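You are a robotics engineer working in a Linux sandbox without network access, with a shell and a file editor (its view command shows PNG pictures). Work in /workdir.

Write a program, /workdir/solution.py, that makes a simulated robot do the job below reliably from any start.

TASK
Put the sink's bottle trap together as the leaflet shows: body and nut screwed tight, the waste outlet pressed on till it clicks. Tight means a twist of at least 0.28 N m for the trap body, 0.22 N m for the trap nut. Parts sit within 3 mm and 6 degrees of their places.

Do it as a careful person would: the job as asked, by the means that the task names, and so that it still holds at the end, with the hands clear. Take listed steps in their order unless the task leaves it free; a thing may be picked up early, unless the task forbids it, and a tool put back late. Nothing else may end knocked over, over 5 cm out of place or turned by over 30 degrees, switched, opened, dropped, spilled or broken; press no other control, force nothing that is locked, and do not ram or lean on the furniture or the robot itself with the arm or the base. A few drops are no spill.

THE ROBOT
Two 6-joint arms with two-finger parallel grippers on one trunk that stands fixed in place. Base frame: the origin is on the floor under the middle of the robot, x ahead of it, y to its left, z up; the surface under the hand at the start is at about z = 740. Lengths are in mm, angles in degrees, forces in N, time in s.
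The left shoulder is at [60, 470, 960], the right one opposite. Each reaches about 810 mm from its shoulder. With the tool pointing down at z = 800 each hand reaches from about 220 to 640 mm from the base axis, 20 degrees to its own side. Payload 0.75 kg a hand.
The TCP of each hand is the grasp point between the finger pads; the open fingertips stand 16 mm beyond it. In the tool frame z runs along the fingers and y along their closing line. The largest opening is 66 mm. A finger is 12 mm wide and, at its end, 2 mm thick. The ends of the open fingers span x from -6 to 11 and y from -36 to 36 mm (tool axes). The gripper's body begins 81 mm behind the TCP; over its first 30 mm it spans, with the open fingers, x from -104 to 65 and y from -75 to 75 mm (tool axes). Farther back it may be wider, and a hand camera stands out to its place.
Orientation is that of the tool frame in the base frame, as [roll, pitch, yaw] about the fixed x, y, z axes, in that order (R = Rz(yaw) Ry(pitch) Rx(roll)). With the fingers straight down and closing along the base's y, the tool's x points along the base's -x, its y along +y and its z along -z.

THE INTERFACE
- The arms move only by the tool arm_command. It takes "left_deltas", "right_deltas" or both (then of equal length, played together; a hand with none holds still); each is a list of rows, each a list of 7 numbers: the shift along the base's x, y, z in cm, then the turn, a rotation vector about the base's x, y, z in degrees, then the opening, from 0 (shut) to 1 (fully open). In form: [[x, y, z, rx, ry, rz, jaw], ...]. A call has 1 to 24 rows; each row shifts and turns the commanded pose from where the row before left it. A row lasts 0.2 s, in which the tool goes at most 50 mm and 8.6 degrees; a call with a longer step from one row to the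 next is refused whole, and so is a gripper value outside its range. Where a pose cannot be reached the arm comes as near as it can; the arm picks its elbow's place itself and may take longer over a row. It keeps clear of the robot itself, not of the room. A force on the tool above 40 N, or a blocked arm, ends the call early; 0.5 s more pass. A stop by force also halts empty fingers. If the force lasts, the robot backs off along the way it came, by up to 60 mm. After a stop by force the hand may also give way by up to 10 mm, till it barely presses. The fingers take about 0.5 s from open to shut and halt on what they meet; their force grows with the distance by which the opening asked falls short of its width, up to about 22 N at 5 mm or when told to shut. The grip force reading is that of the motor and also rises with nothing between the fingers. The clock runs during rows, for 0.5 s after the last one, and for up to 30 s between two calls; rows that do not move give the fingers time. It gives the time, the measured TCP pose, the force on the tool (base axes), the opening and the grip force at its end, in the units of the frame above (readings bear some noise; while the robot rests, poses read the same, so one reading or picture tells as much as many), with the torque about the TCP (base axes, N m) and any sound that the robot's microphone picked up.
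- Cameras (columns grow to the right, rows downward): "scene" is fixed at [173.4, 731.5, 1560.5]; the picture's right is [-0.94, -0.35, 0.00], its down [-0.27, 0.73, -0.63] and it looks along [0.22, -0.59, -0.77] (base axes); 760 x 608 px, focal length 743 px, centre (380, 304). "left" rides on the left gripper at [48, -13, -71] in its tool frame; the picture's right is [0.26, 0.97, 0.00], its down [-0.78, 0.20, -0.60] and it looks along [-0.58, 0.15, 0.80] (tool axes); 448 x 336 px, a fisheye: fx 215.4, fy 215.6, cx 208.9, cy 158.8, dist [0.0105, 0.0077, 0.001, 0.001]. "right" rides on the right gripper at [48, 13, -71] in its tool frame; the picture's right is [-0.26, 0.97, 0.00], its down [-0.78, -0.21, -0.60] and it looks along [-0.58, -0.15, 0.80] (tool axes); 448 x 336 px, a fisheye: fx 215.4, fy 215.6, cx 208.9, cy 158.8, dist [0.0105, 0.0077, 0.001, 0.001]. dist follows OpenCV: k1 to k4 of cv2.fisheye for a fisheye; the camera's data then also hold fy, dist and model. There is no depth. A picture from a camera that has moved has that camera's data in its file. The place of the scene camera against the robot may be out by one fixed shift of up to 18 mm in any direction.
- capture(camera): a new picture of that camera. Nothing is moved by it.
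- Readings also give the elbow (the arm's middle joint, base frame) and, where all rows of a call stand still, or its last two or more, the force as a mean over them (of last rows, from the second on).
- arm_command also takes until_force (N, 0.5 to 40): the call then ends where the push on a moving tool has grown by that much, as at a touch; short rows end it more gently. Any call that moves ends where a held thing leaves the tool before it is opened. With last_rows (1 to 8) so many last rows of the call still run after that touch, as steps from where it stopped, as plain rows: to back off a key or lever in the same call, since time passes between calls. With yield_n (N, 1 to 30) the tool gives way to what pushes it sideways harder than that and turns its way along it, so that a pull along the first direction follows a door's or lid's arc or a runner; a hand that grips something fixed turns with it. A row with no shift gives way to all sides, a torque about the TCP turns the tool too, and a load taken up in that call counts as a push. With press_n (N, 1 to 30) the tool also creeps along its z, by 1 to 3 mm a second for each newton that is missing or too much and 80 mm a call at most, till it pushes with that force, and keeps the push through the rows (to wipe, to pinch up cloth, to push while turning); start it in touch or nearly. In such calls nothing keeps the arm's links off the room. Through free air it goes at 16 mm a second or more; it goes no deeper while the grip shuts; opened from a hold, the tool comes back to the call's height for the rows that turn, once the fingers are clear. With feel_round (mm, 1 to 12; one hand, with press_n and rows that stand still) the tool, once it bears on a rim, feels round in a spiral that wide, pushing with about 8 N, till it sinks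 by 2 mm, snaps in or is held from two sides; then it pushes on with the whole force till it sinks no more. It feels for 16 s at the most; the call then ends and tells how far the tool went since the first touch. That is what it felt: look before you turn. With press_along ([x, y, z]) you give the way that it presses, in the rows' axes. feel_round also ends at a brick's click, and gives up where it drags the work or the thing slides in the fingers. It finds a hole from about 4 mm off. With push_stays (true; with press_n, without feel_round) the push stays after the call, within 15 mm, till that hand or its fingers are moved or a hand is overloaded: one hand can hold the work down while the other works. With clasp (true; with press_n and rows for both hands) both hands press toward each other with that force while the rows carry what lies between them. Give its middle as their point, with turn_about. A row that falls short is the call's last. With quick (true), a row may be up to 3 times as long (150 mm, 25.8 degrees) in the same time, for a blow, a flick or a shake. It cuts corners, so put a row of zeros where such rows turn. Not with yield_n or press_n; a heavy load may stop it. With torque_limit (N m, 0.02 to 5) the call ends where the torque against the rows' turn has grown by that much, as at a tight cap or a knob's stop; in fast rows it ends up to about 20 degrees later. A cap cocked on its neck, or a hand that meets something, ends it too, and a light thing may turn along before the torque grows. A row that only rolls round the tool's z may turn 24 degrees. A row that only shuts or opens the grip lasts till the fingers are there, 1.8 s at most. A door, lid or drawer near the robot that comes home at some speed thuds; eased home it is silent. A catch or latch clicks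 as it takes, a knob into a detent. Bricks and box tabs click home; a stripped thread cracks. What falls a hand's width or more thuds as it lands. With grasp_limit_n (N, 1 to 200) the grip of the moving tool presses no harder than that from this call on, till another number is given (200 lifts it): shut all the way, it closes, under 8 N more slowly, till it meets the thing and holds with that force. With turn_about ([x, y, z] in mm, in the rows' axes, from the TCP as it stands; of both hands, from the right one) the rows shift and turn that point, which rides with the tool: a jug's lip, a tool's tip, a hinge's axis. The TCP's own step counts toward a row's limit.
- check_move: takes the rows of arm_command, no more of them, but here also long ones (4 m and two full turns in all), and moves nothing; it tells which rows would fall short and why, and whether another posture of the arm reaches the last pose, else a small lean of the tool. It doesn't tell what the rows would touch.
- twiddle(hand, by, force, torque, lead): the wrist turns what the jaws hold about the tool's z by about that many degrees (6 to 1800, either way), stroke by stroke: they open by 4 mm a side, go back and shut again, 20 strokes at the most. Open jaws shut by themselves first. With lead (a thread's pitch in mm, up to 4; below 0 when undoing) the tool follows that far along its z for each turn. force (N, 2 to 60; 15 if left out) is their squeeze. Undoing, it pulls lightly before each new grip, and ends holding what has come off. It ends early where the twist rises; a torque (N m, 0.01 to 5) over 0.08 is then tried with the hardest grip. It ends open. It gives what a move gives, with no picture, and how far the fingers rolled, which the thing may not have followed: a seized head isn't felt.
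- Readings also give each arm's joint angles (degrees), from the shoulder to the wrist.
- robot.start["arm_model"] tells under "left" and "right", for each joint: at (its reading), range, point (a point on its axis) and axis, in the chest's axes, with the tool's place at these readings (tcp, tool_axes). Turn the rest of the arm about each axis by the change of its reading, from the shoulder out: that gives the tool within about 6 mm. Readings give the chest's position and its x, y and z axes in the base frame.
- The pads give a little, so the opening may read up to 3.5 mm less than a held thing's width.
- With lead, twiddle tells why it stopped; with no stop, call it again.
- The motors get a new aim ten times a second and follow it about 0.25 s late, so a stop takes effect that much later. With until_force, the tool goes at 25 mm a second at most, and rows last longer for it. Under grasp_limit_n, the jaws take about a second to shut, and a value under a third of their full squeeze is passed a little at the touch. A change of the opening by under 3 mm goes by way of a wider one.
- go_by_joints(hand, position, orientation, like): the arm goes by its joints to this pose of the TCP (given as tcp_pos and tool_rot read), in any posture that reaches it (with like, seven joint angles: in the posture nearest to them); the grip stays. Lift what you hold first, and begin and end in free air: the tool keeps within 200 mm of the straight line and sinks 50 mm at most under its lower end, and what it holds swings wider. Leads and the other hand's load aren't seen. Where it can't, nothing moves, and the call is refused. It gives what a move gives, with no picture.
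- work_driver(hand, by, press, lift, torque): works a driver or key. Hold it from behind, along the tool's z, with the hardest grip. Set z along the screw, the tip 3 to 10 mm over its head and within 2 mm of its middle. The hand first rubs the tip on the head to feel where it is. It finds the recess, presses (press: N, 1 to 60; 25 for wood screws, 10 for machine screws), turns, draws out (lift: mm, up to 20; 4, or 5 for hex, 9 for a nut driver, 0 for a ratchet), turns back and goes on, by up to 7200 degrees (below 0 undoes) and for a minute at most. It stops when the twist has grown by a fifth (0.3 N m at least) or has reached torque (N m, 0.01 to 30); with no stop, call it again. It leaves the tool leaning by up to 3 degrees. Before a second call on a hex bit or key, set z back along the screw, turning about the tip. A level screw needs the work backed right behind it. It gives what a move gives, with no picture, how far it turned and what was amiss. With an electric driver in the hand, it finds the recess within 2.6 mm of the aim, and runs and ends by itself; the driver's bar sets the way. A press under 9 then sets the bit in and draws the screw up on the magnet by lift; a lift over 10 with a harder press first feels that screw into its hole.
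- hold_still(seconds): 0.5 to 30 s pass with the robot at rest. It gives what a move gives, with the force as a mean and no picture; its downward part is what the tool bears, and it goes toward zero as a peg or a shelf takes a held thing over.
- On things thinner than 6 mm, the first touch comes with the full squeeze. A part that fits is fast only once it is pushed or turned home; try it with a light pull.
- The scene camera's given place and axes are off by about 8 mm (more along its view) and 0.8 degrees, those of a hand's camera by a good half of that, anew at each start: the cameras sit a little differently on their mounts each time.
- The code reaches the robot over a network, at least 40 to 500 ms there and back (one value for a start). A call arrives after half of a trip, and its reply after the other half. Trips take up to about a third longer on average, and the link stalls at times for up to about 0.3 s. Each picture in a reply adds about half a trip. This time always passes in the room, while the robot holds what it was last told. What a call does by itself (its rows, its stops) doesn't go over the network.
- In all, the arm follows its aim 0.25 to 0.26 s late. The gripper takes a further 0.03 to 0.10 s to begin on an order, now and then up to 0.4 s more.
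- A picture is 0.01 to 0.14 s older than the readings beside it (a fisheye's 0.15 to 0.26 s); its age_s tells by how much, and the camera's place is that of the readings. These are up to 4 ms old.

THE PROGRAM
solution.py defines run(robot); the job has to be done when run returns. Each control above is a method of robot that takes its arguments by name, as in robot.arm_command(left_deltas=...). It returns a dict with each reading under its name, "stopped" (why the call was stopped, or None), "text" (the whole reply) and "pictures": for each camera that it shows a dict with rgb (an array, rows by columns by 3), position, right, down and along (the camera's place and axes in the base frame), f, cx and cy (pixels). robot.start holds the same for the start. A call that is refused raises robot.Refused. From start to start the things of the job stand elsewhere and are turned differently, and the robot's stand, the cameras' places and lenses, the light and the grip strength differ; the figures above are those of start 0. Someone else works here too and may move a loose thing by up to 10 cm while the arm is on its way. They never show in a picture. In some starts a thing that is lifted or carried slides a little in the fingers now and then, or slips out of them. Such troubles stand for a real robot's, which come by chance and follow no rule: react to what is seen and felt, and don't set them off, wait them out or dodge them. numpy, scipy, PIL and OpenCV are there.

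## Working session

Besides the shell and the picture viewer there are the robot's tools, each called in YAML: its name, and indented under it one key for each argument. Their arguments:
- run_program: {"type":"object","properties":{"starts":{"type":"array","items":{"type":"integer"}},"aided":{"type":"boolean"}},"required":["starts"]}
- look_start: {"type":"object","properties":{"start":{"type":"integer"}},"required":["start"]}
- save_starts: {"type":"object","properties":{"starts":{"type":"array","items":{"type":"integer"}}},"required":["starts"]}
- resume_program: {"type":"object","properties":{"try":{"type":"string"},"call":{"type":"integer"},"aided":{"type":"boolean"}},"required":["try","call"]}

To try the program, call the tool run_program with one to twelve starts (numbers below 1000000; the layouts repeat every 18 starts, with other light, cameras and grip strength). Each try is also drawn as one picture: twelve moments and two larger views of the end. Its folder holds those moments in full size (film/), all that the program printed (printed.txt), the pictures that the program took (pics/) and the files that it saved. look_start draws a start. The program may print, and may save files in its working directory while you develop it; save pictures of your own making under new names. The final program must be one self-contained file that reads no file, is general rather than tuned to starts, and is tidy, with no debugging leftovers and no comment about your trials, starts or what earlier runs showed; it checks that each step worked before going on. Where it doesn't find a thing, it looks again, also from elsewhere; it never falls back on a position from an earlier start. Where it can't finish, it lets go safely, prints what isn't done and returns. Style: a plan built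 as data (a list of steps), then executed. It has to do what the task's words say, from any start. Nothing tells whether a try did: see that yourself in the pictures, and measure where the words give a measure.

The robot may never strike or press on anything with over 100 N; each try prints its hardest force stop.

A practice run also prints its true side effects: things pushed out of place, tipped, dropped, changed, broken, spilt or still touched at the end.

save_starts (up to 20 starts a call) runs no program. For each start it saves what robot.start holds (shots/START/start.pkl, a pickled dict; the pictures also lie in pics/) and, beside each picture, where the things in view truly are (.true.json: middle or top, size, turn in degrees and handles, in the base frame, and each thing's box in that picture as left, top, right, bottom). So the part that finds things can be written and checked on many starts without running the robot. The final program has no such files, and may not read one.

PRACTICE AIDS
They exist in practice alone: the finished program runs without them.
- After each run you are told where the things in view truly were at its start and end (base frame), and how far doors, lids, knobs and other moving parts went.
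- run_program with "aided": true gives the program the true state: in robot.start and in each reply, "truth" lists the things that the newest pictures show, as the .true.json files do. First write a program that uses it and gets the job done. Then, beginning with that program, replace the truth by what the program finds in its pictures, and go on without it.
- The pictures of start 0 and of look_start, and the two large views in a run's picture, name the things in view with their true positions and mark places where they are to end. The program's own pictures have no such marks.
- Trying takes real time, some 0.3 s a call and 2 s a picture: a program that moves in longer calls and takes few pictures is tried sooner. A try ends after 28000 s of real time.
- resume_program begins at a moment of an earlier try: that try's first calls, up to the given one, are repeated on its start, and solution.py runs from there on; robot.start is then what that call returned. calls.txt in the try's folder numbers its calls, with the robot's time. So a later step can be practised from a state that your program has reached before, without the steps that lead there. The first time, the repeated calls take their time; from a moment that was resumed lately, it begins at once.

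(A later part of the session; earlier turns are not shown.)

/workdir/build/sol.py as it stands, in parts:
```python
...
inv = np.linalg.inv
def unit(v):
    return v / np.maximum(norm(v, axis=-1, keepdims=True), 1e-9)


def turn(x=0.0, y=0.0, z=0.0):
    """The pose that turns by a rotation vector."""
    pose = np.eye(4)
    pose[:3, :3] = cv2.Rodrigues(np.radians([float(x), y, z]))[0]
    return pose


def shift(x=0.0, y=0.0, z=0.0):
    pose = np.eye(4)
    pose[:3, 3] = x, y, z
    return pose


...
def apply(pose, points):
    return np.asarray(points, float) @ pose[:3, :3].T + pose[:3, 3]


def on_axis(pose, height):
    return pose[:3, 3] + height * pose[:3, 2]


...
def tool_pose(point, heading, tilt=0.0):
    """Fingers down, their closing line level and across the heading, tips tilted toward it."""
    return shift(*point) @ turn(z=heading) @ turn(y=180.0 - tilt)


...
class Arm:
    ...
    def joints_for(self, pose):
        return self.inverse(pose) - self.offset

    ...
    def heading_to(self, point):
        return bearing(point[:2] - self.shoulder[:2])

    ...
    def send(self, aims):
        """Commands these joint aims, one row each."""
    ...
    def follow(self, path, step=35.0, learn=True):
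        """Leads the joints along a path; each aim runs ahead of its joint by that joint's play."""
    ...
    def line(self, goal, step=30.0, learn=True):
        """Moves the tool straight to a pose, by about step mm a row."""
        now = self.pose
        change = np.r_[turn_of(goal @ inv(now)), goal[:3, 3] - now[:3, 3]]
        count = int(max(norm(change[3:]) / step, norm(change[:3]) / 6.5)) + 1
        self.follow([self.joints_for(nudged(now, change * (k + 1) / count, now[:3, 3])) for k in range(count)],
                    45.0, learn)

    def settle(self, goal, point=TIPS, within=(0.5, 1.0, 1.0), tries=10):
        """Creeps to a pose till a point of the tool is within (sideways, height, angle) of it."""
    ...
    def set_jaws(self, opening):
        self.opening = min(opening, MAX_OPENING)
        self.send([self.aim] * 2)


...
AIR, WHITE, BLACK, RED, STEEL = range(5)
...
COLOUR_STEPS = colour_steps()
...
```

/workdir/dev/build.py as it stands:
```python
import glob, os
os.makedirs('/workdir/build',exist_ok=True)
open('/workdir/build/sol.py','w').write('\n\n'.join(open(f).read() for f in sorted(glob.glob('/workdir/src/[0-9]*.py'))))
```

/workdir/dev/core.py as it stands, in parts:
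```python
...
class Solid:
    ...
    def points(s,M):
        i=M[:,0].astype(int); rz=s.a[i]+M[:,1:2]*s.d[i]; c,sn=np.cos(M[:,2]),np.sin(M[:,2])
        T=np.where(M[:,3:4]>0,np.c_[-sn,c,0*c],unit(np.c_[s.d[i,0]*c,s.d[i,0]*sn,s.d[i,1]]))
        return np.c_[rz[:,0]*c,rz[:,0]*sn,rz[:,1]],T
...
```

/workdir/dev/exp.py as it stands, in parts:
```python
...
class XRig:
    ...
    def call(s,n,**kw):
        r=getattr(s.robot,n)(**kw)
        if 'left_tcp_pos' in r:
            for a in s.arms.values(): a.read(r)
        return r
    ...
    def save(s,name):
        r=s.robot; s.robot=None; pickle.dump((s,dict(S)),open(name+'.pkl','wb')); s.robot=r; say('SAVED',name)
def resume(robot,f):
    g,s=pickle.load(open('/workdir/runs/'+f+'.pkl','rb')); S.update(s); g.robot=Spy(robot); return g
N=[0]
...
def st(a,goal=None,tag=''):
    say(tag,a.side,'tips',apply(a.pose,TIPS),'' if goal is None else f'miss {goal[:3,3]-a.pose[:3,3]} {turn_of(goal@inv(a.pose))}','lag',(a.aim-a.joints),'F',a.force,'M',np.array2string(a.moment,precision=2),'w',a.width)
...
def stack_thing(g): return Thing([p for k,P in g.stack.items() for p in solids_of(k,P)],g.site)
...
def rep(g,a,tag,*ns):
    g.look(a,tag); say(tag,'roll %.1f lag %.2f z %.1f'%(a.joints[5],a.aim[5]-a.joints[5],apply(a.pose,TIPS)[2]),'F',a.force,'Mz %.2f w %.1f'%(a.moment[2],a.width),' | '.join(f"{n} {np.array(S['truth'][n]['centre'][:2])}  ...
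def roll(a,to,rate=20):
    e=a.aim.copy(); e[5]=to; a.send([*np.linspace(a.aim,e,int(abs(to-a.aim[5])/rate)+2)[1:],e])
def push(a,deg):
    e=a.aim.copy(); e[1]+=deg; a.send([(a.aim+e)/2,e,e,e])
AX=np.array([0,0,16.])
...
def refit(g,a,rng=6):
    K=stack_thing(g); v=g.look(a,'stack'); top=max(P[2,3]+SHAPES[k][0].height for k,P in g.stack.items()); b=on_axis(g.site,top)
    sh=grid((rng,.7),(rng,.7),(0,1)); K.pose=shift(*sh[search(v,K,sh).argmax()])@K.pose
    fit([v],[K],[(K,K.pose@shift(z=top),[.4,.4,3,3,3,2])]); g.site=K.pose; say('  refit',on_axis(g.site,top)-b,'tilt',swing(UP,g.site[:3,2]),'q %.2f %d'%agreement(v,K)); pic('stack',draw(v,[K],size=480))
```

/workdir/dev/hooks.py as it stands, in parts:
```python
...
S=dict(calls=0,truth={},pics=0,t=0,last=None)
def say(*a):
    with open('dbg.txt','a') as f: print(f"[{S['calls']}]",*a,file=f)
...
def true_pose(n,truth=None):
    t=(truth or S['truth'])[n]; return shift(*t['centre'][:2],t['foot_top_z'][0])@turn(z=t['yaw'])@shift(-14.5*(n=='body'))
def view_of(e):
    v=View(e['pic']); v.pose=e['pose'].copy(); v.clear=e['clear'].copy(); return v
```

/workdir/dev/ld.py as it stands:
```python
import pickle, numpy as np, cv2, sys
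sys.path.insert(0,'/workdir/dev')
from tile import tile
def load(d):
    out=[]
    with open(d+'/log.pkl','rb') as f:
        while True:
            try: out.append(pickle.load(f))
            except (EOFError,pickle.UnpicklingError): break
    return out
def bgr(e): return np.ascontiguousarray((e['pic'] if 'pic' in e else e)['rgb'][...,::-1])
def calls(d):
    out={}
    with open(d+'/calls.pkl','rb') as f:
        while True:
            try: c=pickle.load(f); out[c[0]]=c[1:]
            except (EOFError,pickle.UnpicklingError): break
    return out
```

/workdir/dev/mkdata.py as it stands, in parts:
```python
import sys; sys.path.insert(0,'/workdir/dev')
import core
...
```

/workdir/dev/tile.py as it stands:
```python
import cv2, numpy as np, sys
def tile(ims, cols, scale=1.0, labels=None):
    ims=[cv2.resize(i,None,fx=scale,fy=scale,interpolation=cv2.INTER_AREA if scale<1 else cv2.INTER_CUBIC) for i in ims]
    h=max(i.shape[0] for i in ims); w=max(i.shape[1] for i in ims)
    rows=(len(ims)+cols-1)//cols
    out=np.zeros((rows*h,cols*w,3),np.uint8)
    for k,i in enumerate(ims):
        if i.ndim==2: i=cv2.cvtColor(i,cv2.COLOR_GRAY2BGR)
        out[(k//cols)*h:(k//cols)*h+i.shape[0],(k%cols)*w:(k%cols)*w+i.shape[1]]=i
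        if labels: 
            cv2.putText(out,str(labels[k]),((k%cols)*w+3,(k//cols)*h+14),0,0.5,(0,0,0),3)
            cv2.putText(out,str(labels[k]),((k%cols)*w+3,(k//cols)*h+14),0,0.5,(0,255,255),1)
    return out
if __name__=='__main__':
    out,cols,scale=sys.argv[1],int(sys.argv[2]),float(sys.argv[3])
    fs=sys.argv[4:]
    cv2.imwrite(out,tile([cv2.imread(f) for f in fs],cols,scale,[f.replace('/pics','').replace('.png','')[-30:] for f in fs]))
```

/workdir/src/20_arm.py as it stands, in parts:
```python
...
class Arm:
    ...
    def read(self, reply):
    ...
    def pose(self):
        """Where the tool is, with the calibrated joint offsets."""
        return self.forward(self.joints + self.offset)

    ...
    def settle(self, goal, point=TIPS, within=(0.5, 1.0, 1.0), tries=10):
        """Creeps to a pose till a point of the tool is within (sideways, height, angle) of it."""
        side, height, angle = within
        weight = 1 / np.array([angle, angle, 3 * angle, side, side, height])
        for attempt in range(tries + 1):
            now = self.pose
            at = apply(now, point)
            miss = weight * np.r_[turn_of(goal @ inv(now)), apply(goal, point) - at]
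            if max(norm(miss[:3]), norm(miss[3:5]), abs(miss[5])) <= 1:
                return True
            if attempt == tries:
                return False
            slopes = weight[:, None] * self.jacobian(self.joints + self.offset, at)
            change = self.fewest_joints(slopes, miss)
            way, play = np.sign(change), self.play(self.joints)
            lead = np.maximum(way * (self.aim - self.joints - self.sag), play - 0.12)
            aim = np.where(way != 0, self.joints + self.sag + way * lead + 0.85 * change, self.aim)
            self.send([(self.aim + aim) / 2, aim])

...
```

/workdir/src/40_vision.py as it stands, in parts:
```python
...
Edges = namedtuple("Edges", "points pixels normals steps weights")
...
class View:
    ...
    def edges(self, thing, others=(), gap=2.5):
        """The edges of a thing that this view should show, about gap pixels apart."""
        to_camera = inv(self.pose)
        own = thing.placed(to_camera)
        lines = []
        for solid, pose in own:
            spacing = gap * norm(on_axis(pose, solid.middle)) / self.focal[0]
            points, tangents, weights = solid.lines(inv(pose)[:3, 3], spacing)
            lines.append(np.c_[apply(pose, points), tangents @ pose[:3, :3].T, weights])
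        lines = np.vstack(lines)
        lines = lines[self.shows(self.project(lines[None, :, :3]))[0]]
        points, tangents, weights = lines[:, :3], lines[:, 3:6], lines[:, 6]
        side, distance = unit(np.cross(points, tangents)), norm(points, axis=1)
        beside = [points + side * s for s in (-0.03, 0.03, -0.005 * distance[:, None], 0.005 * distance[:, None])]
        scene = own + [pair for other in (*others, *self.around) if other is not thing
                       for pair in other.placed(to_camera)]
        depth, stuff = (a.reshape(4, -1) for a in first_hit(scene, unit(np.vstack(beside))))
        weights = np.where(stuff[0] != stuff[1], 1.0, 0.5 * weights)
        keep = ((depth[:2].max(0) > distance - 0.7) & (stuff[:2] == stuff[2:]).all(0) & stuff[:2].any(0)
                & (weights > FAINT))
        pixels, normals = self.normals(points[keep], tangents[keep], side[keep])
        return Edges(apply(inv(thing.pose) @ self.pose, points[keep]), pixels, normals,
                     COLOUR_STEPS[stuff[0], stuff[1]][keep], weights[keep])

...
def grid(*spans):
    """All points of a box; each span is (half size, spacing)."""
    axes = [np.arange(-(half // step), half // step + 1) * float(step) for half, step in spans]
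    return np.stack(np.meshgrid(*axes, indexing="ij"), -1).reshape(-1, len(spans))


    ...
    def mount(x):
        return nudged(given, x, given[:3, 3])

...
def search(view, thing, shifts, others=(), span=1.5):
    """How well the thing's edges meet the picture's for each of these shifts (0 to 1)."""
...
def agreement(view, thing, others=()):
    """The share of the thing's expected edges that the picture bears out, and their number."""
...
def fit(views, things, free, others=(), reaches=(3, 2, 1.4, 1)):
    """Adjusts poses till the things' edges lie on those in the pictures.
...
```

```bash
cd /workdir; cut -c1-190 $(ls -d runs/* | tail -1)/dbg.txt
```

```text
[91]   sank 4 [ 4.   0.4 69.3  0.1 -1. ] F [-1.   1.  -0.2]
[92]   sank 4 [ 1.  -0.1 65.  -0.  -0.1] F [-3.4  4.5  3.9]
[96] released body [294.  88. 847.] z[805.0, 889.0] yaw 166.0 tilt 0 cup [308.  84. 773.] z[740.0, 806.0] yaw 29.0 tilt 0
[96] SAVED done_body
[96] sense -1.0 1.0
[97]   refit [-2.7  0.4 -0.7] tilt [ 0.1 -0.   0. ] q 0.82 251
[101] open roll 159.7 lag 0.33 z 873.8 F [-0.4  2.2  0.9] Mz -0.06 w 47.6 body [294.  88.] z805 yaw 166 t0 | cup [308.  84.] z740 yaw 29 t0
[103] shut roll 159.8 lag 0.21 z 873.7 F [0.1 1.5 1.7] Mz -0.05 w 38.6 body [293.  88.] z805 yaw 166 t1 | cup [308.  84.] z740 yaw 29 t1
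[104]   sank 1 [-0.3 -1.7 63.8 -0.3  0.8] F [-0.2  0.9  3.8]
[104] SAVED grip_body
[106] turn roll 80.1 lag -0.07 z 873.3 F [-1.5  2.4  3.5] Mz 0.10 w 38.6 body [306.  99.] z805 yaw 86 t0 | cup [305.  85.] z740 yaw -51 t0
[108] turn roll 0.3 lag -0.25 z 873.6 F [-0.7  2.7  1.4] Mz 0.05 w 38.6 body [320.  89.] z805 yaw 6 t0 | cup [306.  87.] z740 yaw -126 t0
[110] turn roll -79.5 lag -0.52 z 873.6 F [1.  0.4 4.1] Mz 0.14 w 38.6 body [314.  73.] z805 yaw -73 t0 | cup [310.  87.] z740 yaw 159 t0
[112] turn roll -159.6 lag -0.43 z 873.6 F [-0.6  1.   3. ] Mz 0.06 w 38.6 body [298.  77.] z804 yaw -153 t1 | cup [311.  84.] z740 yaw 87 t1
[115] open roll 159.5 lag 0.50 z 870.8 F [0.  1.  2.7] Mz -0.11 w 49.7 body [264.  39.] z800 yaw -104 t7 | cup [266.  62.] z738 yaw 136 t7
[117]   sank 1 [-0.8 -2.3 60.7 -0.3  1. ] F [-0.1  0.6  1. ]
[119] turn roll 80.2 lag -0.19 z 868.3 F [-0.1  0.6  0.5] Mz 0.05 w 0.0 body [262.  52.] z805 yaw -104 t0 | cup [265.  66.] z740 yaw 136 t0
[121] turn roll 0.2 lag -0.22 z 868.2 F [ 0.1 -1.2  1.1] Mz 0.06 w 0.0 body [262.  52.] z805 yaw -104 t0 | cup [265.  66.] z740 yaw 136 t0
[123] turn roll -79.9 lag -0.08 z 867.9 F [-2.8  3.8  0. ] Mz 0.03 w 0.0 body [262.  52.] z805 yaw -104 t0 | cup [265.  66.] z740 yaw 136 t0
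[125] turn roll -159.7 lag -0.32 z 867.7 F [ 0.4 -0.3  0.7] Mz 0.02 w 0.0 body [262.  52.] z805 yaw -104 t0 | cup [265.  66.] z740 yaw 136 t0
[128] open roll 159.7 lag 0.34 z 867.9 F [-0.8  2.4  0.2] Mz -0.03 w 50.1 body [257.  40.] z803 yaw -106 t3 | cup [261.  58.] z739 yaw 135 t3
[130]   sank 1 [-2.  -2.5 58.2 -0.4  1.3] F [-0.8  0.9  1.1]
[132] turn roll 80.2 lag -0.15 z 866.4 F [-1.   2.7  0.8] Mz 0.06 w 0.0 body [257.  45.] z805 yaw -106 t0 | cup [261.  59.] z740 yaw 135 t0
[134] turn roll 0.2 lag -0.21 z 865.9 F [ 0.5 -2.8  0.8] Mz 0.06 w 0.0 body [257.  45.] z805 yaw -106 t0 | cup [261.  59.] z740 yaw 135 t0
[136] turn roll -79.8 lag -0.19 z 865.3 F [-0.3  1.8 -0.4] Mz 0.06 w 0.0 body [257.  45.] z805 yaw -106 t0 | cup [261.  59.] z740 yaw 135 t0
[138] turn roll -159.6 lag -0.45 z 865.4 F [-0.6  1.1  0.2] Mz 0.04 w 0.0 body [257.  45.] z805 yaw -106 t0 | cup [261.  59.] z740 yaw 135 t0
[141] open roll 159.7 lag 0.27 z 865.2 F [-1.1  2.   1.4] Mz -0.04 w 50.0 body [257.  38.] z802 yaw -107 t4 | cup [261.  57.] z739 yaw 134 t4
[143]   sank 1 [-2.4 -2.7 55.2 -0.4  1.6] F [-0.5  1.2  1.6]
[145] turn roll 80.4 lag -0.40 z 863.2 F [-2.7  3.   1.5] Mz 0.04 w 0.0 body [257.  46.] z805 yaw -107 t0 | cup [261.  59.] z740 yaw 133 t0
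[147] turn roll 0.5 lag -0.49 z 862.9 F [-0.1 -0.2  0.5] Mz 0.06 w 0.0 body [257.  46.] z805 yaw -107 t0 | cup [261.  59.] z740 yaw 133 t0
[149] turn roll -79.5 lag -0.46 z 862.7 F [-0.7  0.4  0.3] Mz 0.09 w 0.0 body [257.  46.] z805 yaw -107 t0 | cup [261.  59.] z740 yaw 133 t0
[151] turn roll -159.8 lag -0.24 z 862.7 F [-0.1  0.8  0.7] Mz 0.08 w 0.0 body [257.  46.] z805 yaw -107 t0 | cup [261.  59.] z740 yaw 133 t0
[152] SAVED spun
```

```bash
cd /workdir && head -3 runs/011_start14/calls.txt | cut -c1-200; sed -n '103,105p' runs/011_start14/calls.txt | cut -c1-200; tail -1 runs/011_start14/calls.txt | cut -c1-200
cat >> dev/exp.py <<'E'
def press(a,N):
    for k in range(6):
        if abs(N-a.force[2])<1.5: break
        push(a,np.clip((N-a.force[2])*.1,-1.2,1.2))
    say('  pressed',a.force,'lag',a.aim-a.joints,apply(a.pose,AX))
E
cat > solution.py <<'E'
import sys; sys.path.insert(0,'/workdir/dev')
from exp import *
def run(robot):
    g=resume(robot,'011_start14/grip_body'); L,R=g.arms['left'],g.arms['right']; a=L; n='body'; s=a.sense
    for k in range(4):
        free=a.aim-a.joints; press(a,(10,15,15,15)[k])
        for j in range(2):
            roll(a,(160*j)*s); rep(g,a,'turn','body','cup')
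        e=a.joints+a.sag; a.send([(a.aim+e)/2,e,e]); rep(g,a,'unloaded','body','cup'); g.save(f'stroke{k}')
        a.set_jaws(56); roll(a,-160*s); rep(g,a,'open','body','cup'); a.set_jaws(0)
    a.set_jaws(56); g.save('spun')
E
```

```text
1 2.9 s arm_command
2 5.5 s arm_command
3 5.7 s capture
103 142.5 s capture
104 144.0 s arm_command
105 146.0 s arm_command
152 209.7 s arm_command
```

resume_program:
  try: "011_start14"
  call: 104
  aided: true

```text
start 14: the program ran to its end; ended at 226 s after 52 calls; force stops 0; side effects: none; picture: runs/012_start14/film.png
truly, at the start (base frame, mm): trap cup middle [312.0, 80.0, 773.0], turned 30.0 degrees; black trap seal middle [293.0, 343.0, 754.0], turned -86.0 degrees; inlet pipe middle [446.0, 127.0, 790.0], turned 86.0 degrees; red washer middle [300.0, 161.0, 744.0], turned 88.0 degrees; waste sieve middle [455.0, -226.0, 758.0], turned 112.0 degrees; trap body middle [356.0, 252.0, 786.0], turned -173.0 degrees; trap nut middle [509.0, -31.0, 752.0], turned 143.0 degrees; waste outlet middle [349.0, -243.0, 761.0], turned -165.0 degrees; blue tray middle [317.0, -68.0, 746.0], turned -88.0 degrees; blue tray middle [361.0, 313.0, 746.0], turned -86.0 degrees
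truly, at the end (base frame, mm): trap cup middle [320.0, 82.0, 773.0], turned -163.0 degrees; black trap seal middle [320.0, 82.0, 794.0], turned 109.0 degrees; inlet pipe middle [446.0, 127.0, 790.0], turned 86.0 degrees; red washer middle [300.0, 161.0, 744.0], turned 88.0 degrees; waste sieve middle [455.0, -226.0, 758.0], turned 112.0 degrees; trap body middle [333.0, 75.0, 838.0], turned -28.0 degrees; trap nut middle [509.0, -31.0, 752.0], turned 143.0 degrees; waste outlet middle [349.0, -243.0, 761.0], turned -165.0 degrees; blue tray middle [317.0, -68.0, 746.0], turned -88.0 degrees; blue tray middle [361.0, 313.0, 746.0], turned -86.0 degrees; bottle trap leaflet middle [671.0, 260.0, 873.0], turned -102.0 degrees
```

```bash
cd /workdir; cut -c1-190 $(ls -d runs/* | tail -1)/dbg.txt
```

```text
[106]   pressed [-0.2  1.3 11.1] lag [ 0.1  0.4  0.1  0.  -0.5  0.2] [308.9  84.3 873.7]
[108] turn roll 0.4 lag -0.44 z 872.2 F [0.1 0.7 7.6] Mz 0.13 w 38.8 body [321.  87.] z804 yaw 7 t0 | cup [306.  86.] z740 yaw -1 t0
[110] turn roll -159.9 lag -0.15 z 871.6 F [-1.5  2.9  6.6] Mz 0.09 w 38.8 body [297.  77.] z802 yaw -153 t1 | cup [311.  84.] z740 yaw -19 t1
[112] unloaded roll -159.7 lag 0.05 z 871.7 F [ 0.3  0.3 -1.7] Mz -0.04 w 38.8 body [297.  77.] z802 yaw -153 t1 | cup [311.  84.] z740 yaw -19 t1
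[112] SAVED stroke0
[115] open roll 159.8 lag 0.22 z 872.2 F [ 0.1  0.5 -1.6] Mz -0.09 w 55.7 body [299.  78.] z803 yaw -153 t0 | cup [311.  84.] z740 yaw -19 t0
[119]   pressed [-1.1  3.1 14.2] lag [ 0.2  1.   0.2 -0.  -0.4  0. ] [312.7  83.6 871.3]
[121] turn roll 0.6 lag -0.65 z 869.7 F [ 0.7 -0.1 11. ] Mz 0.09 w 39.0 body [321.  94.] z801 yaw 48 t0 | cup [312.  84.] z740 yaw -19 t0
[123] turn roll -159.7 lag -0.33 z 868.2 F [ 1.4  0.1 11.9] Mz 0.08 w 39.0 body [307.  69.] z800 yaw -112 t1 | cup [313.  83.] z740 yaw -22 t1
[125] unloaded roll -159.7 lag 0.26 z 868.2 F [-0.4 -0.9 -0.2] Mz -0.08 w 39.0 body [308.  70.] z800 yaw -111 t1 | cup [313.  84.] z740 yaw -22 t1
[125] SAVED stroke1
[128] open roll 159.4 lag 0.58 z 868.9 F [ 0.1 -1.3  0. ] Mz -0.05 w 56.0 body [308.  71.] z800 yaw -111 t0 | cup [314.  84.] z740 yaw -22 t0
[132]   pressed [-1.4  3.6 14.7] lag [ 0.1  0.9  0.2  0.2 -0.5  0.1] [316.4  82.6 868.2]
[134] turn roll 0.4 lag -0.42 z 867.0 F [ 1.9 -0.9 13.4] Mz 0.07 w 39.0 body [316.  96.] z799 yaw 90 t1 | cup [316.  83.] z740 yaw -25 t1
[136] turn roll -159.3 lag -0.74 z 865.4 F [-0.8  1.9  9.4] Mz 0.11 w 39.0 body [321.  69.] z797 yaw -70 t1 | cup [316.  83.] z740 yaw -27 t1
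[138] unloaded roll -159.2 lag 0.17 z 865.4 F [ 0.2  0.4 -0.3] Mz -0.03 w 39.1 body [321.  69.] z797 yaw -70 t1 | cup [316.  83.] z740 yaw -26 t1
[138] SAVED stroke2
[141] open roll 159.6 lag 0.42 z 866.1 F [-0.3  0.4 -0.7] Mz -0.07 w 56.3 body [322.  70.] z797 yaw -70 t0 | cup [317.  83.] z740 yaw -26 t0
[145]   pressed [-1.8  3.6 15.6] lag [-0.1  1.   0.2 -0.  -0.7  0.1] [319.3  80.4 865.9]
[147] turn roll 0.8 lag -0.80 z 864.9 F [-0.3  1.3 11.9] Mz 0.15 w 39.0 body [312.  91.] z796 yaw 131 t1 | cup [321.  81.] z740 yaw -36 t1
[149] turn roll -159.3 lag -0.71 z 863.9 F [ 0.4 -0.1 12.2] Mz 0.18 w 39.0 body [333.  74.] z796 yaw -28 t0 | cup [320.  81.] z740 yaw -163 t0
[151] unloaded roll -159.5 lag 0.41 z 864.0 F [-1.3  1.6  0.3] Mz -0.08 w 39.0 body [332.  75.] z796 yaw -28 t0 | cup [319.  82.] z740 yaw -163 t0
[151] SAVED stroke3
[154] open roll 159.6 lag 0.39 z 864.4 F [ 0.6 -1.1 -0.3] Mz -0.06 w 56.1 body [332.  75.] z796 yaw -28 t0 | cup [319.  82.] z740 yaw -163 t0
[156] SAVED spun
```

```bash
cd /workdir
cat >> dev/exp.py <<'E'
def go(a,P):
    q=a.joints_for(P); a.follow(np.linspace(a.joints,q,int(np.abs(q-a.joints).max()/6)+2)[1:])
HP=np.array([2.5,0,12.])
def hold(g,o,z=43,tilt=60):
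    hd=o.heading_to(g.site[:3,3]); H=lambda back,up=0:shift(z=up)@tool_pose(on_axis(g.site,z)-apply(turn(z=hd),[back,0,0]),hd,tilt)@shift(*-HP)
    keep=g.site; o.opening=66; say('q',o.joints_for(H(70,90)),o.joints_for(H(0))); go(o,H(70,90)); o.line(H(60,20),15); refit(g,o,10); o.line(H(32,6),8); refit(g,o,3); o.settle(H(32,6),HP,(1,2,1.5))
    o.line(H(0),6); o.settle(H(0),HP,(.7,1.5,1.5)); st(o,H(0),'holder'); o.set_jaws(0); st(o,H(0),'holder shut'); g.site=keep
def scene(g,tag): cv2.imwrite(tag+'.png',g.call('capture',camera='scene')['pictures']['scene']['rgb'][...,::-1])
E
cat > solution.py <<'E'
import sys; sys.path.insert(0,'/workdir/dev')
from exp import *
def run(robot):
    g=resume(robot,'012_start14/spun'); L,R=g.arms['left'],g.arms['right']; a=L; n='body'; s=a.sense
    a.line(shift(z=3)@a.pose,3); a.set_jaws(0); roll(a,40*s); a.set_jaws(56); roll(a,-60*s); a.set_jaws(0); rep(g,a,'x','body','cup')
    g.site=true_pose('cup'); g.stack['body']=shift(z=56)@turn(z=S['truth']['body']['yaw']-S['truth']['cup']['yaw'])
    hold(g,R); rep(g,a,'held','body','cup'); g.save('held'); scene(g,'held')
    for k in range(24):
        roll(a,a.aim[5]+3*s); say('   lag %.2f Mz %.2f'%(a.aim[5]-a.joints[5],a.moment[2]),'holder',R.force,np.round(R.moment,2).tolist(),R.width)
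        if k%2: rep(g,a,'turn','body','cup')
E
```

```text
(no output)
```

resume_program:
  try: "012_start14"
  call: 156
  aided: true

```text
start 14: the program crashed; ended at 277 s after 39 calls; force stops 0; side effects: none; picture: runs/013_start14/film.png
truly, at the start (base frame, mm): trap cup middle [312.0, 80.0, 773.0], turned 30.0 degrees; black trap seal middle [293.0, 343.0, 754.0], turned -86.0 degrees; inlet pipe middle [446.0, 127.0, 790.0], turned 86.0 degrees; red washer middle [300.0, 161.0, 744.0], turned 88.0 degrees; waste sieve middle [455.0, -226.0, 758.0], turned 112.0 degrees; trap body middle [356.0, 252.0, 786.0], turned -173.0 degrees; trap nut middle [509.0, -31.0, 752.0], turned 143.0 degrees; waste outlet middle [349.0, -243.0, 761.0], turned -165.0 degrees; blue tray middle [317.0, -68.0, 746.0], turned -88.0 degrees; blue tray middle [361.0, 313.0, 746.0], turned -86.0 degrees
truly, at the end (base frame, mm): trap cup middle [309.0, 181.0, 783.0], turned -152.0 degrees; black trap seal middle [321.0, 165.0, 779.0], turned -128.0 degrees; inlet pipe middle [446.0, 127.0, 790.0], turned 86.0 degrees; red washer middle [300.0, 161.0, 745.0], turned 88.0 degrees; waste sieve middle [455.0, -226.0, 758.0], turned 112.0 degrees; trap body middle [356.0, 138.0, 767.0], turned 38.0 degrees; trap nut middle [509.0, -31.0, 752.0], turned 143.0 degrees; blue tray middle [317.0, -68.0, 746.0], turned -88.0 degrees; blue tray middle [360.0, 314.0, 746.0], turned -86.0 degrees; bottle trap leaflet middle [671.0, 260.0, 873.0], turned -102.0 degrees
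Traceback (most recent call last):
  File "solution.py", line 9, in run
    roll(a,a.aim[5]+3*s); say('   lag %.2f Mz %.2f'%(a.aim[5]-a.joints[5],a.moment[2]),'holder',R.force,np.round(R.moment,2).tolist(),R.width)
    ~~~~^^^^^^^^^^^^^^^^
  File "/workdir/dev/exp.py", line 96, in roll
    e=a.aim.copy(); e[5]=to; a.send([*np.linspace(a.aim,e,int(abs(to-a.aim[5])/rate)+2)[1:],e])
                             ~~~~~~^^^^^^^^^^^^^^^^^^^^^^^^^^^^^^^^^^^^^^^^^^^^^^^^^^^^^^^^^^^^
  File "/workdir/build/sol.py", line 191, in send
    raise Failed(f"the {self.side} arm stopped short: {reply['stopped'] or 'out of reach'}")
sol.Failed: the left arm stopped short: stopped in row 2 (right hand): the held thing left the tool; the commanded pose is now the measured one
```

```bash
cd /workdir; cut -c1-190 $(ls -d runs/* | tail -1)/dbg.txt
```

```text
[163] x roll 59.9 lag 0.10 z 872.3 F [-0.2  1.  -0.4] Mz -0.07 w 38.5 body [313.  92.] z796 yaw 132 t1 | cup [323.  82.] z740 yaw -2 t1
[163] q [ 65.2  23.6 117.1  -2.1 -20.   -2.3] [ 65.2  45.3  98.3  -2.1 -22.8  -2.3]
[166]   refit [10.3  6.6  0.4] tilt [ 0.1 -0.1  0. ] q 0.29 365
[168]   refit [-2.7 -1.2  2.5] tilt [ 0.1 -0.2  0. ] q 0.27 436
[181] holder right tips [336.3  88.8 783.5] miss [-3.8  1.8  0.3] [ 0.1 -0.7  1.4] lag [ 5.5 -3.7 -1.9 -1.6 -0.8 -2.3] F [  5.7 -17.1 -13.9] M [ 2.73  0.22 -0.02] w 66.1
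[182] holder shut right tips [335.1  89.5 784.1] miss [-2.7  1.1 -0.2] [ 0.1 -0.7  1.1] lag [ 5.5 -3.6 -2.  -1.1 -0.8 -2.7] F [  5.6 -15.5  -9.3] M [2.49 0.27 0.04] w 54.7
[183] held roll 60.1 lag -0.06 z 880.3 F [-1.3 15.2  8.6] Mz -0.31 w 38.6 body [329. 110.] z802 yaw 135 t4 | cup [335. 103.] z746 yaw 1 t4
[183] SAVED held
[185]    lag -1.14 Mz 0.22 holder [  2.7 -13.9  -5.4] [1.63, 0.28, -0.52] 54.7
[186]    lag -0.96 Mz 0.22 holder [  4.2 -13.5  -5.6] [1.48, 0.26, -0.56] 55.2
[187] turn roll 55.0 lag -0.96 z 881.0 F [-1.  11.7  7.3] Mz 0.22 w 38.6 body [328. 112.] z802 yaw 133 t6 | cup [332. 105.] z746 yaw -1 t6
[188]    lag -0.56 Mz 0.01 holder [  4.  -14.   -7.5] [1.45, 0.2, -0.37] 54.3
[189]    lag -0.50 Mz 0.17 holder [  3.4 -12.9  -7.3] [1.24, 0.23, -0.49] 53.2
[190] turn roll 48.5 lag -0.50 z 881.0 F [-0.4 13.3  8.9] Mz 0.17 w 38.5 body [327. 115.] z801 yaw 127 t10 | cup [327. 111.] z745 yaw -6 t10
[191]    lag -0.61 Mz 0.16 holder [  3.3 -12.5  -6.8] [1.08, 0.33, -0.45] 53.2
[192]    lag 0.05 Mz -0.24 holder [  2.4 -12.3  -7.7] [1.26, 0.32, -0.15] 50.8
[193] turn roll 41.9 lag 0.05 z 881.3 F [-0.7 13.5  9.7] Mz -0.24 w 39.0 body [327. 118.] z800 yaw 120 t14 | cup [323. 116.] z745 yaw -12 t14
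[194]    lag -0.37 Mz -0.14 holder [  3.7 -11.7  -6.8] [0.74, 0.51, -0.17] 49.7
[195]   REPLY arm_command {'stopped': 'stopped in row 2 (right hand): the held thing left the tool; the commanded pose is now the measured one', 'stopped in row 2 (right hand)': 'the held th
```

```bash
cd /workdir && rm -f view/*; python3 - <<'E'
import sys; sys.path.insert(0,'dev')
from ld import *
d='runs/013_start14/'
L=[e for e in load(d) if e['tag']=='stack']
h=cv2.imread(d+'held.png')
cv2.imwrite('view/a.png',tile([cv2.imread(d+'v01_stack.png'),cv2.imread(d+'v02_stack.png'),bgr(L[0])[::-1,::-1].copy(),cv2.resize(h,None,fx=.63,fy=.63)],2))
E
```

```text
(no output)
```

View /workdir/view/a.png

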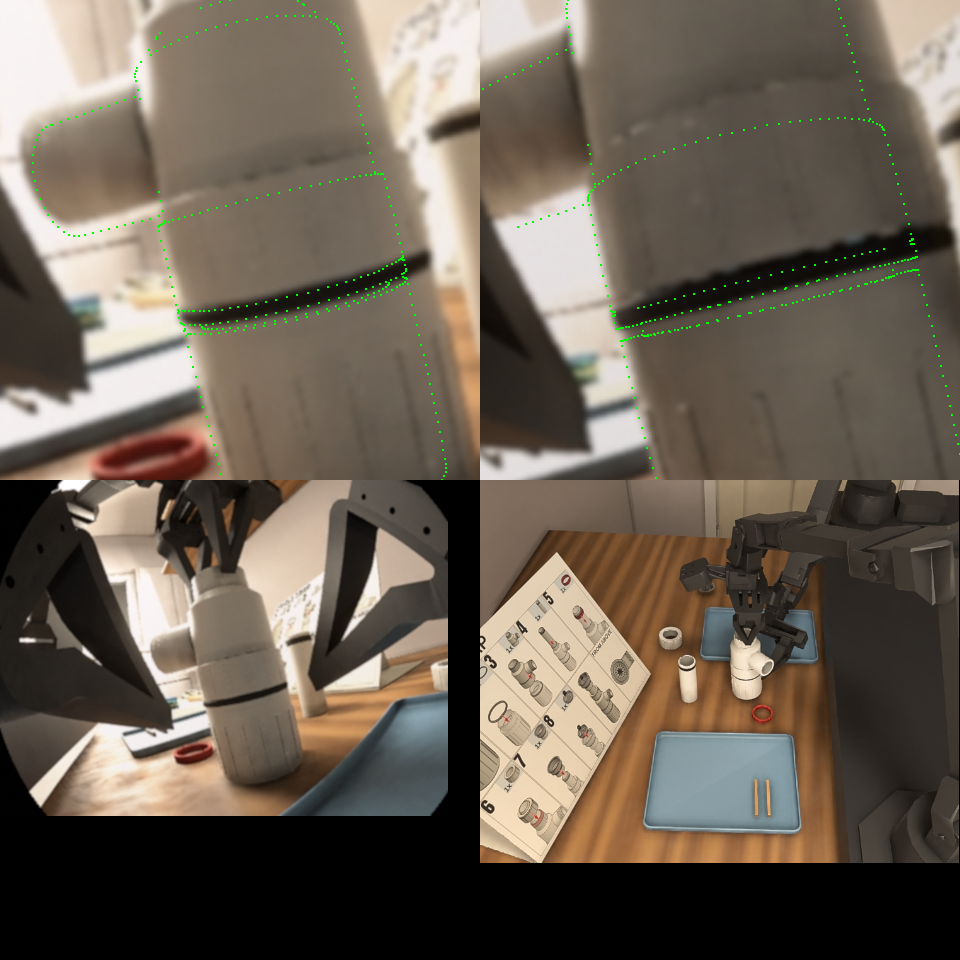

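```bash
cd /workdir && python3 - <<'E'
p='/workdir/src/40_vision.py'; s=open(p).read()
s=s.replace("""        return Edges(apply(inv(thing.pose) @ self.pose, points[keep]), pixels, normals,
                     COLOUR_STEPS[stuff[0], stuff[1]][keep], weights[keep])""","""        steps = COLOUR_STEPS[stuff[0], stuff[1]]
        against_room = unit(points) @ self.pose[2, :3] > -0.65
        steps[against_room & (stuff[:2].max(0) == WHITE)] = 0
        return Edges(apply(inv(thing.pose) @ self.pose, points[keep]), pixels, normals, steps[keep], weights[keep])""")
open(p,'w').write(s)
p='/workdir/src/20_arm.py'; s=open(p).read()
s=s.replace("lead = np.maximum(way * (self.aim - self.joints - self.sag), play - 0.12)","lead = np.clip(way * (self.aim - self.joints - self.sag), play - 0.12, play + 0.7)")
open(p,'w').write(s)
E
python3 dev/build.py; python3 - <<'E'
import sys; sys.path.insert(0,'dev')
from exp import *
from ld import *
d='runs/013_start14/'; g,_=pickle.load(open(d+'held.pkl','rb'))
for e in [e for e in load(d) if e['tag']=='stack']:
    v=view_of(e); K=stack_thing(g); sh=grid((10,.7),(10,.7),(0,1)); K.pose=shift(*sh[search(v,K,sh).argmax()])@K.pose
    fit([v],[K],[(K,K.pose@shift(z=43),[.4,.4,3,3,3,2])]); print(K.pose[:3,3]-g.site[:3,3],agreement(v,K))
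E
```

```text
[ 6.9 -7.4  2. ] (np.float64(0.6220488202211604), np.float64(388.9))
[ 4.8 -9.2 -0.2] (np.float64(0.3929460936542906), np.float64(512.95))
```

resume_program:
  try: "012_start14"
  call: 156
  aided: true

```text
start 14: the program crashed; ended at 281 s after 45 calls; force stops 0; side effects: none; picture: runs/014_start14/film.png
truly, at the start (base frame, mm): trap cup middle [312.0, 80.0, 773.0], turned 30.0 degrees; black trap seal middle [293.0, 343.0, 754.0], turned -86.0 degrees; inlet pipe middle [446.0, 127.0, 790.0], turned 86.0 degrees; red washer middle [300.0, 161.0, 744.0], turned 88.0 degrees; waste sieve middle [455.0, -226.0, 758.0], turned 112.0 degrees; trap body middle [356.0, 252.0, 786.0], turned -173.0 degrees; trap nut middle [509.0, -31.0, 752.0], turned 143.0 degrees; waste outlet middle [349.0, -243.0, 761.0], turned -165.0 degrees; blue tray middle [317.0, -68.0, 746.0], turned -88.0 degrees; blue tray middle [361.0, 313.0, 746.0], turned -86.0 degrees
truly, at the end (base frame, mm): trap cup middle [335.0, 173.0, 769.0], turned 43.0 degrees; black trap seal middle [349.0, 157.0, 770.0], turned -137.0 degrees; inlet pipe middle [446.0, 127.0, 790.0], turned 86.0 degrees; red washer middle [270.0, 191.0, 744.0], turned 82.0 degrees; waste sieve middle [455.0, -226.0, 758.0], turned 112.0 degrees; trap body middle [386.0, 131.0, 781.0], turned 43.0 degrees; trap nut middle [509.0, -31.0, 752.0], turned 143.0 degrees; waste outlet middle [349.0, -243.0, 761.0], turned -165.0 degrees; blue tray middle [317.0, -68.0, 746.0], turned -88.0 degrees; blue tray middle [361.0, 313.0, 746.0], turned -86.0 degrees; bottle trap leaflet middle [671.0, 260.0, 873.0], turned -102.0 degrees
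Traceback (most recent call last):
  File "solution.py", line 9, in run
    roll(a,a.aim[5]+3*s); say('   lag %.2f Mz %.2f'%(a.aim[5]-a.joints[5],a.moment[2]),'holder',R.force,np.round(R.moment,2).tolist(),R.width)
    ~~~~^^^^^^^^^^^^^^^^
  File "/workdir/dev/exp.py", line 96, in roll
    e=a.aim.copy(); e[5]=to; a.send([*np.linspace(a.aim,e,int(abs(to-a.aim[5])/rate)+2)[1:],e])
                             ~~~~~~^^^^^^^^^^^^^^^^^^^^^^^^^^^^^^^^^^^^^^^^^^^^^^^^^^^^^^^^^^^^
  File "/workdir/build/sol.py", line 191, in send
    raise Failed(f"the {self.side} arm stopped short: {reply['stopped'] or 'out of reach'}")
sol.Failed: the left arm stopped short: stopped in row 2 (right hand): the held thing left the tool; the commanded pose is now the measured one
```

```bash
cd /workdir; cut -c1-190 $(ls -d runs/* | tail -1)/dbg.txt
```

```text
[163] x roll 60.0 lag 0.01 z 872.4 F [ 1.8 -2.6 -0.7] Mz -0.05 w 38.7 body [316.  90.] z796 yaw 132 t0 | cup [325.  80.] z740 yaw -2 t0
[163] q [ 65.   23.5 117.3  -2.1 -20.1  -2.3] [ 65.   45.2  98.5  -2.1 -23.   -2.3]
[166]   refit [ 5.5 -5.5  1.5] tilt [-0.3 -0.4  0. ] q 0.57 382
[168]   refit [-2.7 -2.2  0.5] tilt [-0.3 -0.7  0. ] q 0.56 471
[175] holder right tips [330.3  75.7 783.5] miss [ 0.1 -0.6 -0.5] [ 0.1 -0.2 -0. ] lag [ 0.8 -2.3 -0.5  0.7 -0.5 -0.9] F [ 0.4 -0.3 -7.4] M [ 0.84 -0.28 -0.07] w 66.1
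[176] holder shut right tips [330.   74.7 783.5] miss [ 0.5  0.4 -0.5] [ 0.3 -0.1  0.2] lag [ 0.7 -2.1 -0.7 -0.2 -0.5 -0.1] F [ 1.8  0.3 -1.5] M [-0.03  0.03 -0.13] w 55.6
[177] held roll 60.2 lag -0.16 z 877.9 F [1.3 2.3 1.9] Mz 0.05 w 38.8 body [322.  96.] z800 yaw 133 t3 | cup [329.  86.] z744 yaw -1 t3
[177] SAVED held
[179]    lag -1.56 Mz 0.38 holder [1.5 1.3 0.2] [-0.05, 0.02, -0.32] 55.6
[180]    lag -1.09 Mz 0.43 holder [1.  0.4 0.1] [0.0, -0.01, -0.33] 55.6
[181] turn roll 55.1 lag -1.09 z 878.0 F [-0.8  4.7  1.7] Mz 0.43 w 38.8 body [322.  96.] z800 yaw 132 t3 | cup [328.  86.] z745 yaw -1 t3
[182]    lag -1.84 Mz 0.49 holder [ 1.9  0.3 -0.7] [0.09, -0.07, -0.39] 55.6
[183]    lag -1.77 Mz 0.49 holder [ 1.9 -0.4 -0.4] [0.21, -0.08, -0.4] 55.6
[184] turn roll 49.8 lag -1.77 z 878.3 F [-0.2  2.7  2.4] Mz 0.49 w 38.5 body [322.  96.] z801 yaw 131 t3 | cup [328.  86.] z745 yaw -1 t3
[185]    lag -1.55 Mz 0.42 holder [1.5 0.2 0.1] [0.06, -0.02, -0.35] 55.6
[186]    lag -1.25 Mz 0.27 holder [ 2.3 -1.8  0.3] [0.09, 0.08, -0.22] 55.6
[187] turn roll 43.2 lag -1.25 z 878.6 F [2.  1.9 2.6] Mz 0.27 w 37.8 body [323.  95.] z801 yaw 130 t3 | cup [329.  86.] z745 yaw -1 t3
[188]    lag -0.79 Mz 0.28 holder [ 1.5 -1.2  0.5] [0.06, 0.1, -0.27] 55.6
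[189]    lag -1.30 Mz 0.36 holder [ 1.1  0.1 -0.7] [0.06, 0.1, -0.32] 55.6
[190] turn roll 37.3 lag -1.30 z 878.7 F [-1.7  4.9  1.5] Mz 0.36 w 37.1 body [323.  94.] z801 yaw 130 t3 | cup [330.  85.] z745 yaw -2 t3
[191]    lag -1.37 Mz 0.52 holder [ 0.6 -1.1 -0.6] [0.04, 0.03, -0.42] 55.6
[192]    lag -2.04 Mz 0.63 holder [ 1.9 -1.  -0.4] [-0.02, 0.01, -0.51] 55.3
[193] turn roll 32.0 lag -2.04 z 879.0 F [-1.8  3.4  2.7] Mz 0.63 w 36.6 body [325.  94.] z801 yaw 128 t3 | cup [332.  85.] z745 yaw -3 t3
[194]    lag -1.70 Mz 0.62 holder [ 0.8 -1.4  0.2] [0.0, 0.05, -0.58] 55.3
[195]    lag -0.89 Mz 0.32 holder [ 1.4 -2.3  0.5] [0.11, 0.13, -0.28] 54.1
[196] turn roll 24.9 lag -0.89 z 879.2 F [0.4 1.8 3.8] Mz 0.32 w 36.6 body [328.  96.] z801 yaw 121 t3 | cup [334.  87.] z744 yaw -9 t3
[197]    lag -1.27 Mz 0.30 holder [ 1.6 -3.4 -1.1] [0.19, 0.21, -0.26] 53.3
[198]    lag -1.68 Mz 0.51 holder [ 0.7 -3.1  0.6] [0.16, 0.1, -0.42] 52.8
[199] turn roll 19.7 lag -1.68 z 878.9 F [1.6 2.4 2.3] Mz 0.51 w 36.4 body [331.  98.] z800 yaw 116 t4 | cup [335.  89.] z744 yaw -14 t4
[200]    lag -0.82 Mz 0.14 holder [ 1.7 -4.5  0.1] [0.1, 0.17, -0.08] 51.2
[201]   REPLY arm_command {'stopped': 'stopped in row 2 (right hand): the held thing left the tool; the commanded pose is now the measured one', 'stopped in row 2 (right hand)': 'the held th
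```

```bash
cd /workdir && rm -f view/*; python3 - <<'E'
import sys; sys.path.insert(0,'dev')
from exp import *
from ld import *
d='runs/014_start14/'; C=calls(d); g,_=pickle.load(open(d+'held.pkl','rb')); print([a.mount[:3,3] for a in g.arms.values()],[a.offset for a in g.arms.values()])
for k in range(164,177):
    n,kw,r=C[k]
    if n=='arm_command': print(k,*[np.array(r[h+x]) for h in('left_','right_') for x in('tcp_pos','force')],np.array(r['left_tool_rot']),r['right_joint angles'])
L=[e for e in load(d) if e['tag'] in('stack','held')]
h=cv2.imread(d+'held.png')[130:380,300:580]
cv2.imwrite('view/a.png',tile([cv2.resize(bgr(L[k])[::-1,::-1].copy(),None,fx=1.5,fy=1.5) for k in(1,2)]+[cv2.resize(h,None,fx=2,fy=2)],3))
E
ls runs/014_start14/film
```

```text
[array([ 46.2,  -8.3, -68.8]), array([ 41.7,  12.5, -70.9])] [array([-1.3, -0.5,  0.9,  3.4, -0.9, -1.2]), array([-0.7, -1. ,  1.2,  2.1, -1. ,  2.3])]
164 [325.   77.6 889.1] [ 1.7 -2.6 -0.4] [284.4  16.5 874.1] [-0.5 -2.8  2.7] [ 178.     3.  -178.9] [64.8, 23.9, 0.0, 117.2, -3.4, -20.0, -1.7]
165 [324.9  77.7 889.5] [ 1.7 -2.4  0.4] [286.6  24.1 802.9] [-1.5 -3.3  2.8] [ 178.     3.  -178.8] [65.0, 36.1, 0.0, 114.4, -2.3, -29.4, -2.5]
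167 [325.   77.7 889.7] [ 0.4 -2.1  1. ] [304.   43.4 791. ] [-1.9 -4.2  2.3] [ 178.1    3.  -178.8] [63.8, 40.5, 0.0, 107.9, -4.8, -27.2, -0.8]
169 [325.   77.6 889.9] [ 1.1 -1.8 -0.8] [304.5  43.3 795.6] [ 2.9  3.6 -4.3] [ 178.1    3.  -178.8] [63.8, 39.8, 0.0, 108.1, -4.4, -27.1, -0.7]
170 [325.   77.6 890. ] [ 1.5 -2.4 -0.5] [303.2  42.1 794.1] [ 1.4  3.9 -4. ] [ 178.1    3.  -178.8] [63.8, 39.8, 0.0, 108.4, -4.9, -27.0, -0.7]
171 [330.7  82.2 889.9] [2.2 0.4 0.3] [317.2  67.  783.2] [-2.5 -8.2  2.2] [ 177.8    3.2 -178.2] [63.8, 44.4, 0.0, 100.5, -4.1, -23.4, -0.9]
172 [332.1  83.  890.6] [ 1.7 -0.6 -1.3] [317.4  68.  783.9] [-0.7 -3.6 -2.8] [ 177.7    3.4 -178.2] [63.9, 44.4, 0.0, 100.2, -4.0, -23.2, -0.9]
173 [333.   83.9 892.2] [1.8 2.6 1.8] [318.   69.6 785. ] [-0.9 -6.5 -7.3] [ 177.8    3.5 -178. ] [63.9, 44.4, 0.0, 99.9, -3.8, -22.9, -1.0]
174 [334.   84.4 893.4] [3.2 5.4 3.3] [318.3  70.8 787. ] [-1.  -6.1 -8.4] [ 177.9    3.6 -177.9] [64.0, 44.3, 0.0, 99.7, -3.5, -22.9, -1.2]
175 [333.6  84.3 894. ] [1.1 4.3 4.5] [316.7  71.5 788.3] [ 0.4 -0.3 -7.4] [ 177.9    3.5 -177.9] [64.0, 44.2, 0.0, 99.9, -4.5, -23.1, -0.5]
176 [332.4  83.7 894.4] [0.4 1.7 2.2] [316.3  70.3 788. ] [ 2.1  1.8 -0.1] [ 178.     3.5 -177.9] [64.1, 44.0, 0.0, 100.1, -3.7, -23.1, -1.3]
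00_224s.png
01_224s.png
02_236s.png
03_236s.png
04_250s.png
05_250s.png
06_258s.png
07_258s.png
08_271s.png
09_271s.png
10_281s.png
11_281s.png
```

View /workdir/view/a.png

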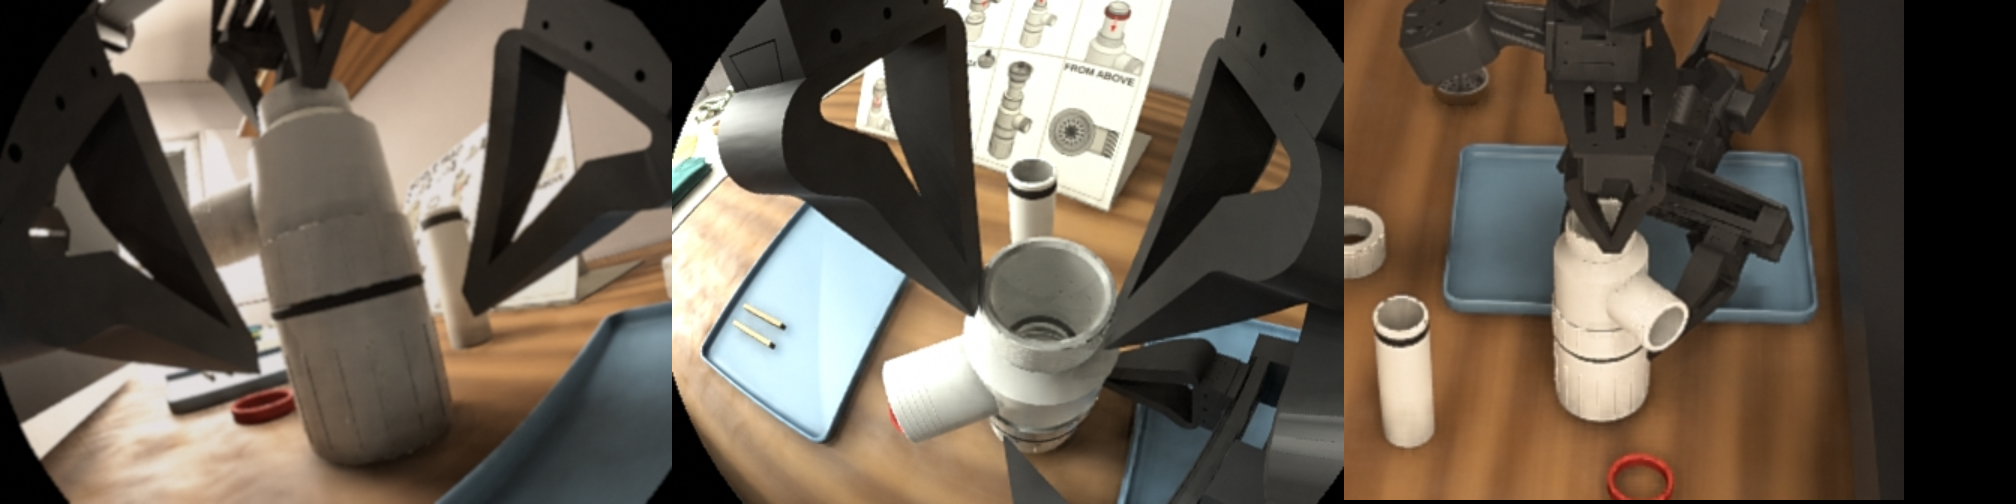

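```bash
cd /workdir && rm -f view/*; python3 - <<'E'
import sys; sys.path.insert(0,'dev')
from exp import *
from ld import *
import glob
print(cv2.imread('runs/014_start14/film/06_258s.png').shape,cv2.imread('runs/014_start14/film/07_258s.png').shape,cv2.imread('runs/014_start14/film.png').shape)
cv2.imwrite('view/a.png',tile([cv2.imread('runs/014_start14/film/06_258s.png'),cv2.imread('runs/014_start14/film/07_258s.png')],2))
E
```

```text
(400, 640, 3) (400, 640, 3) (1000, 1280, 3)
```

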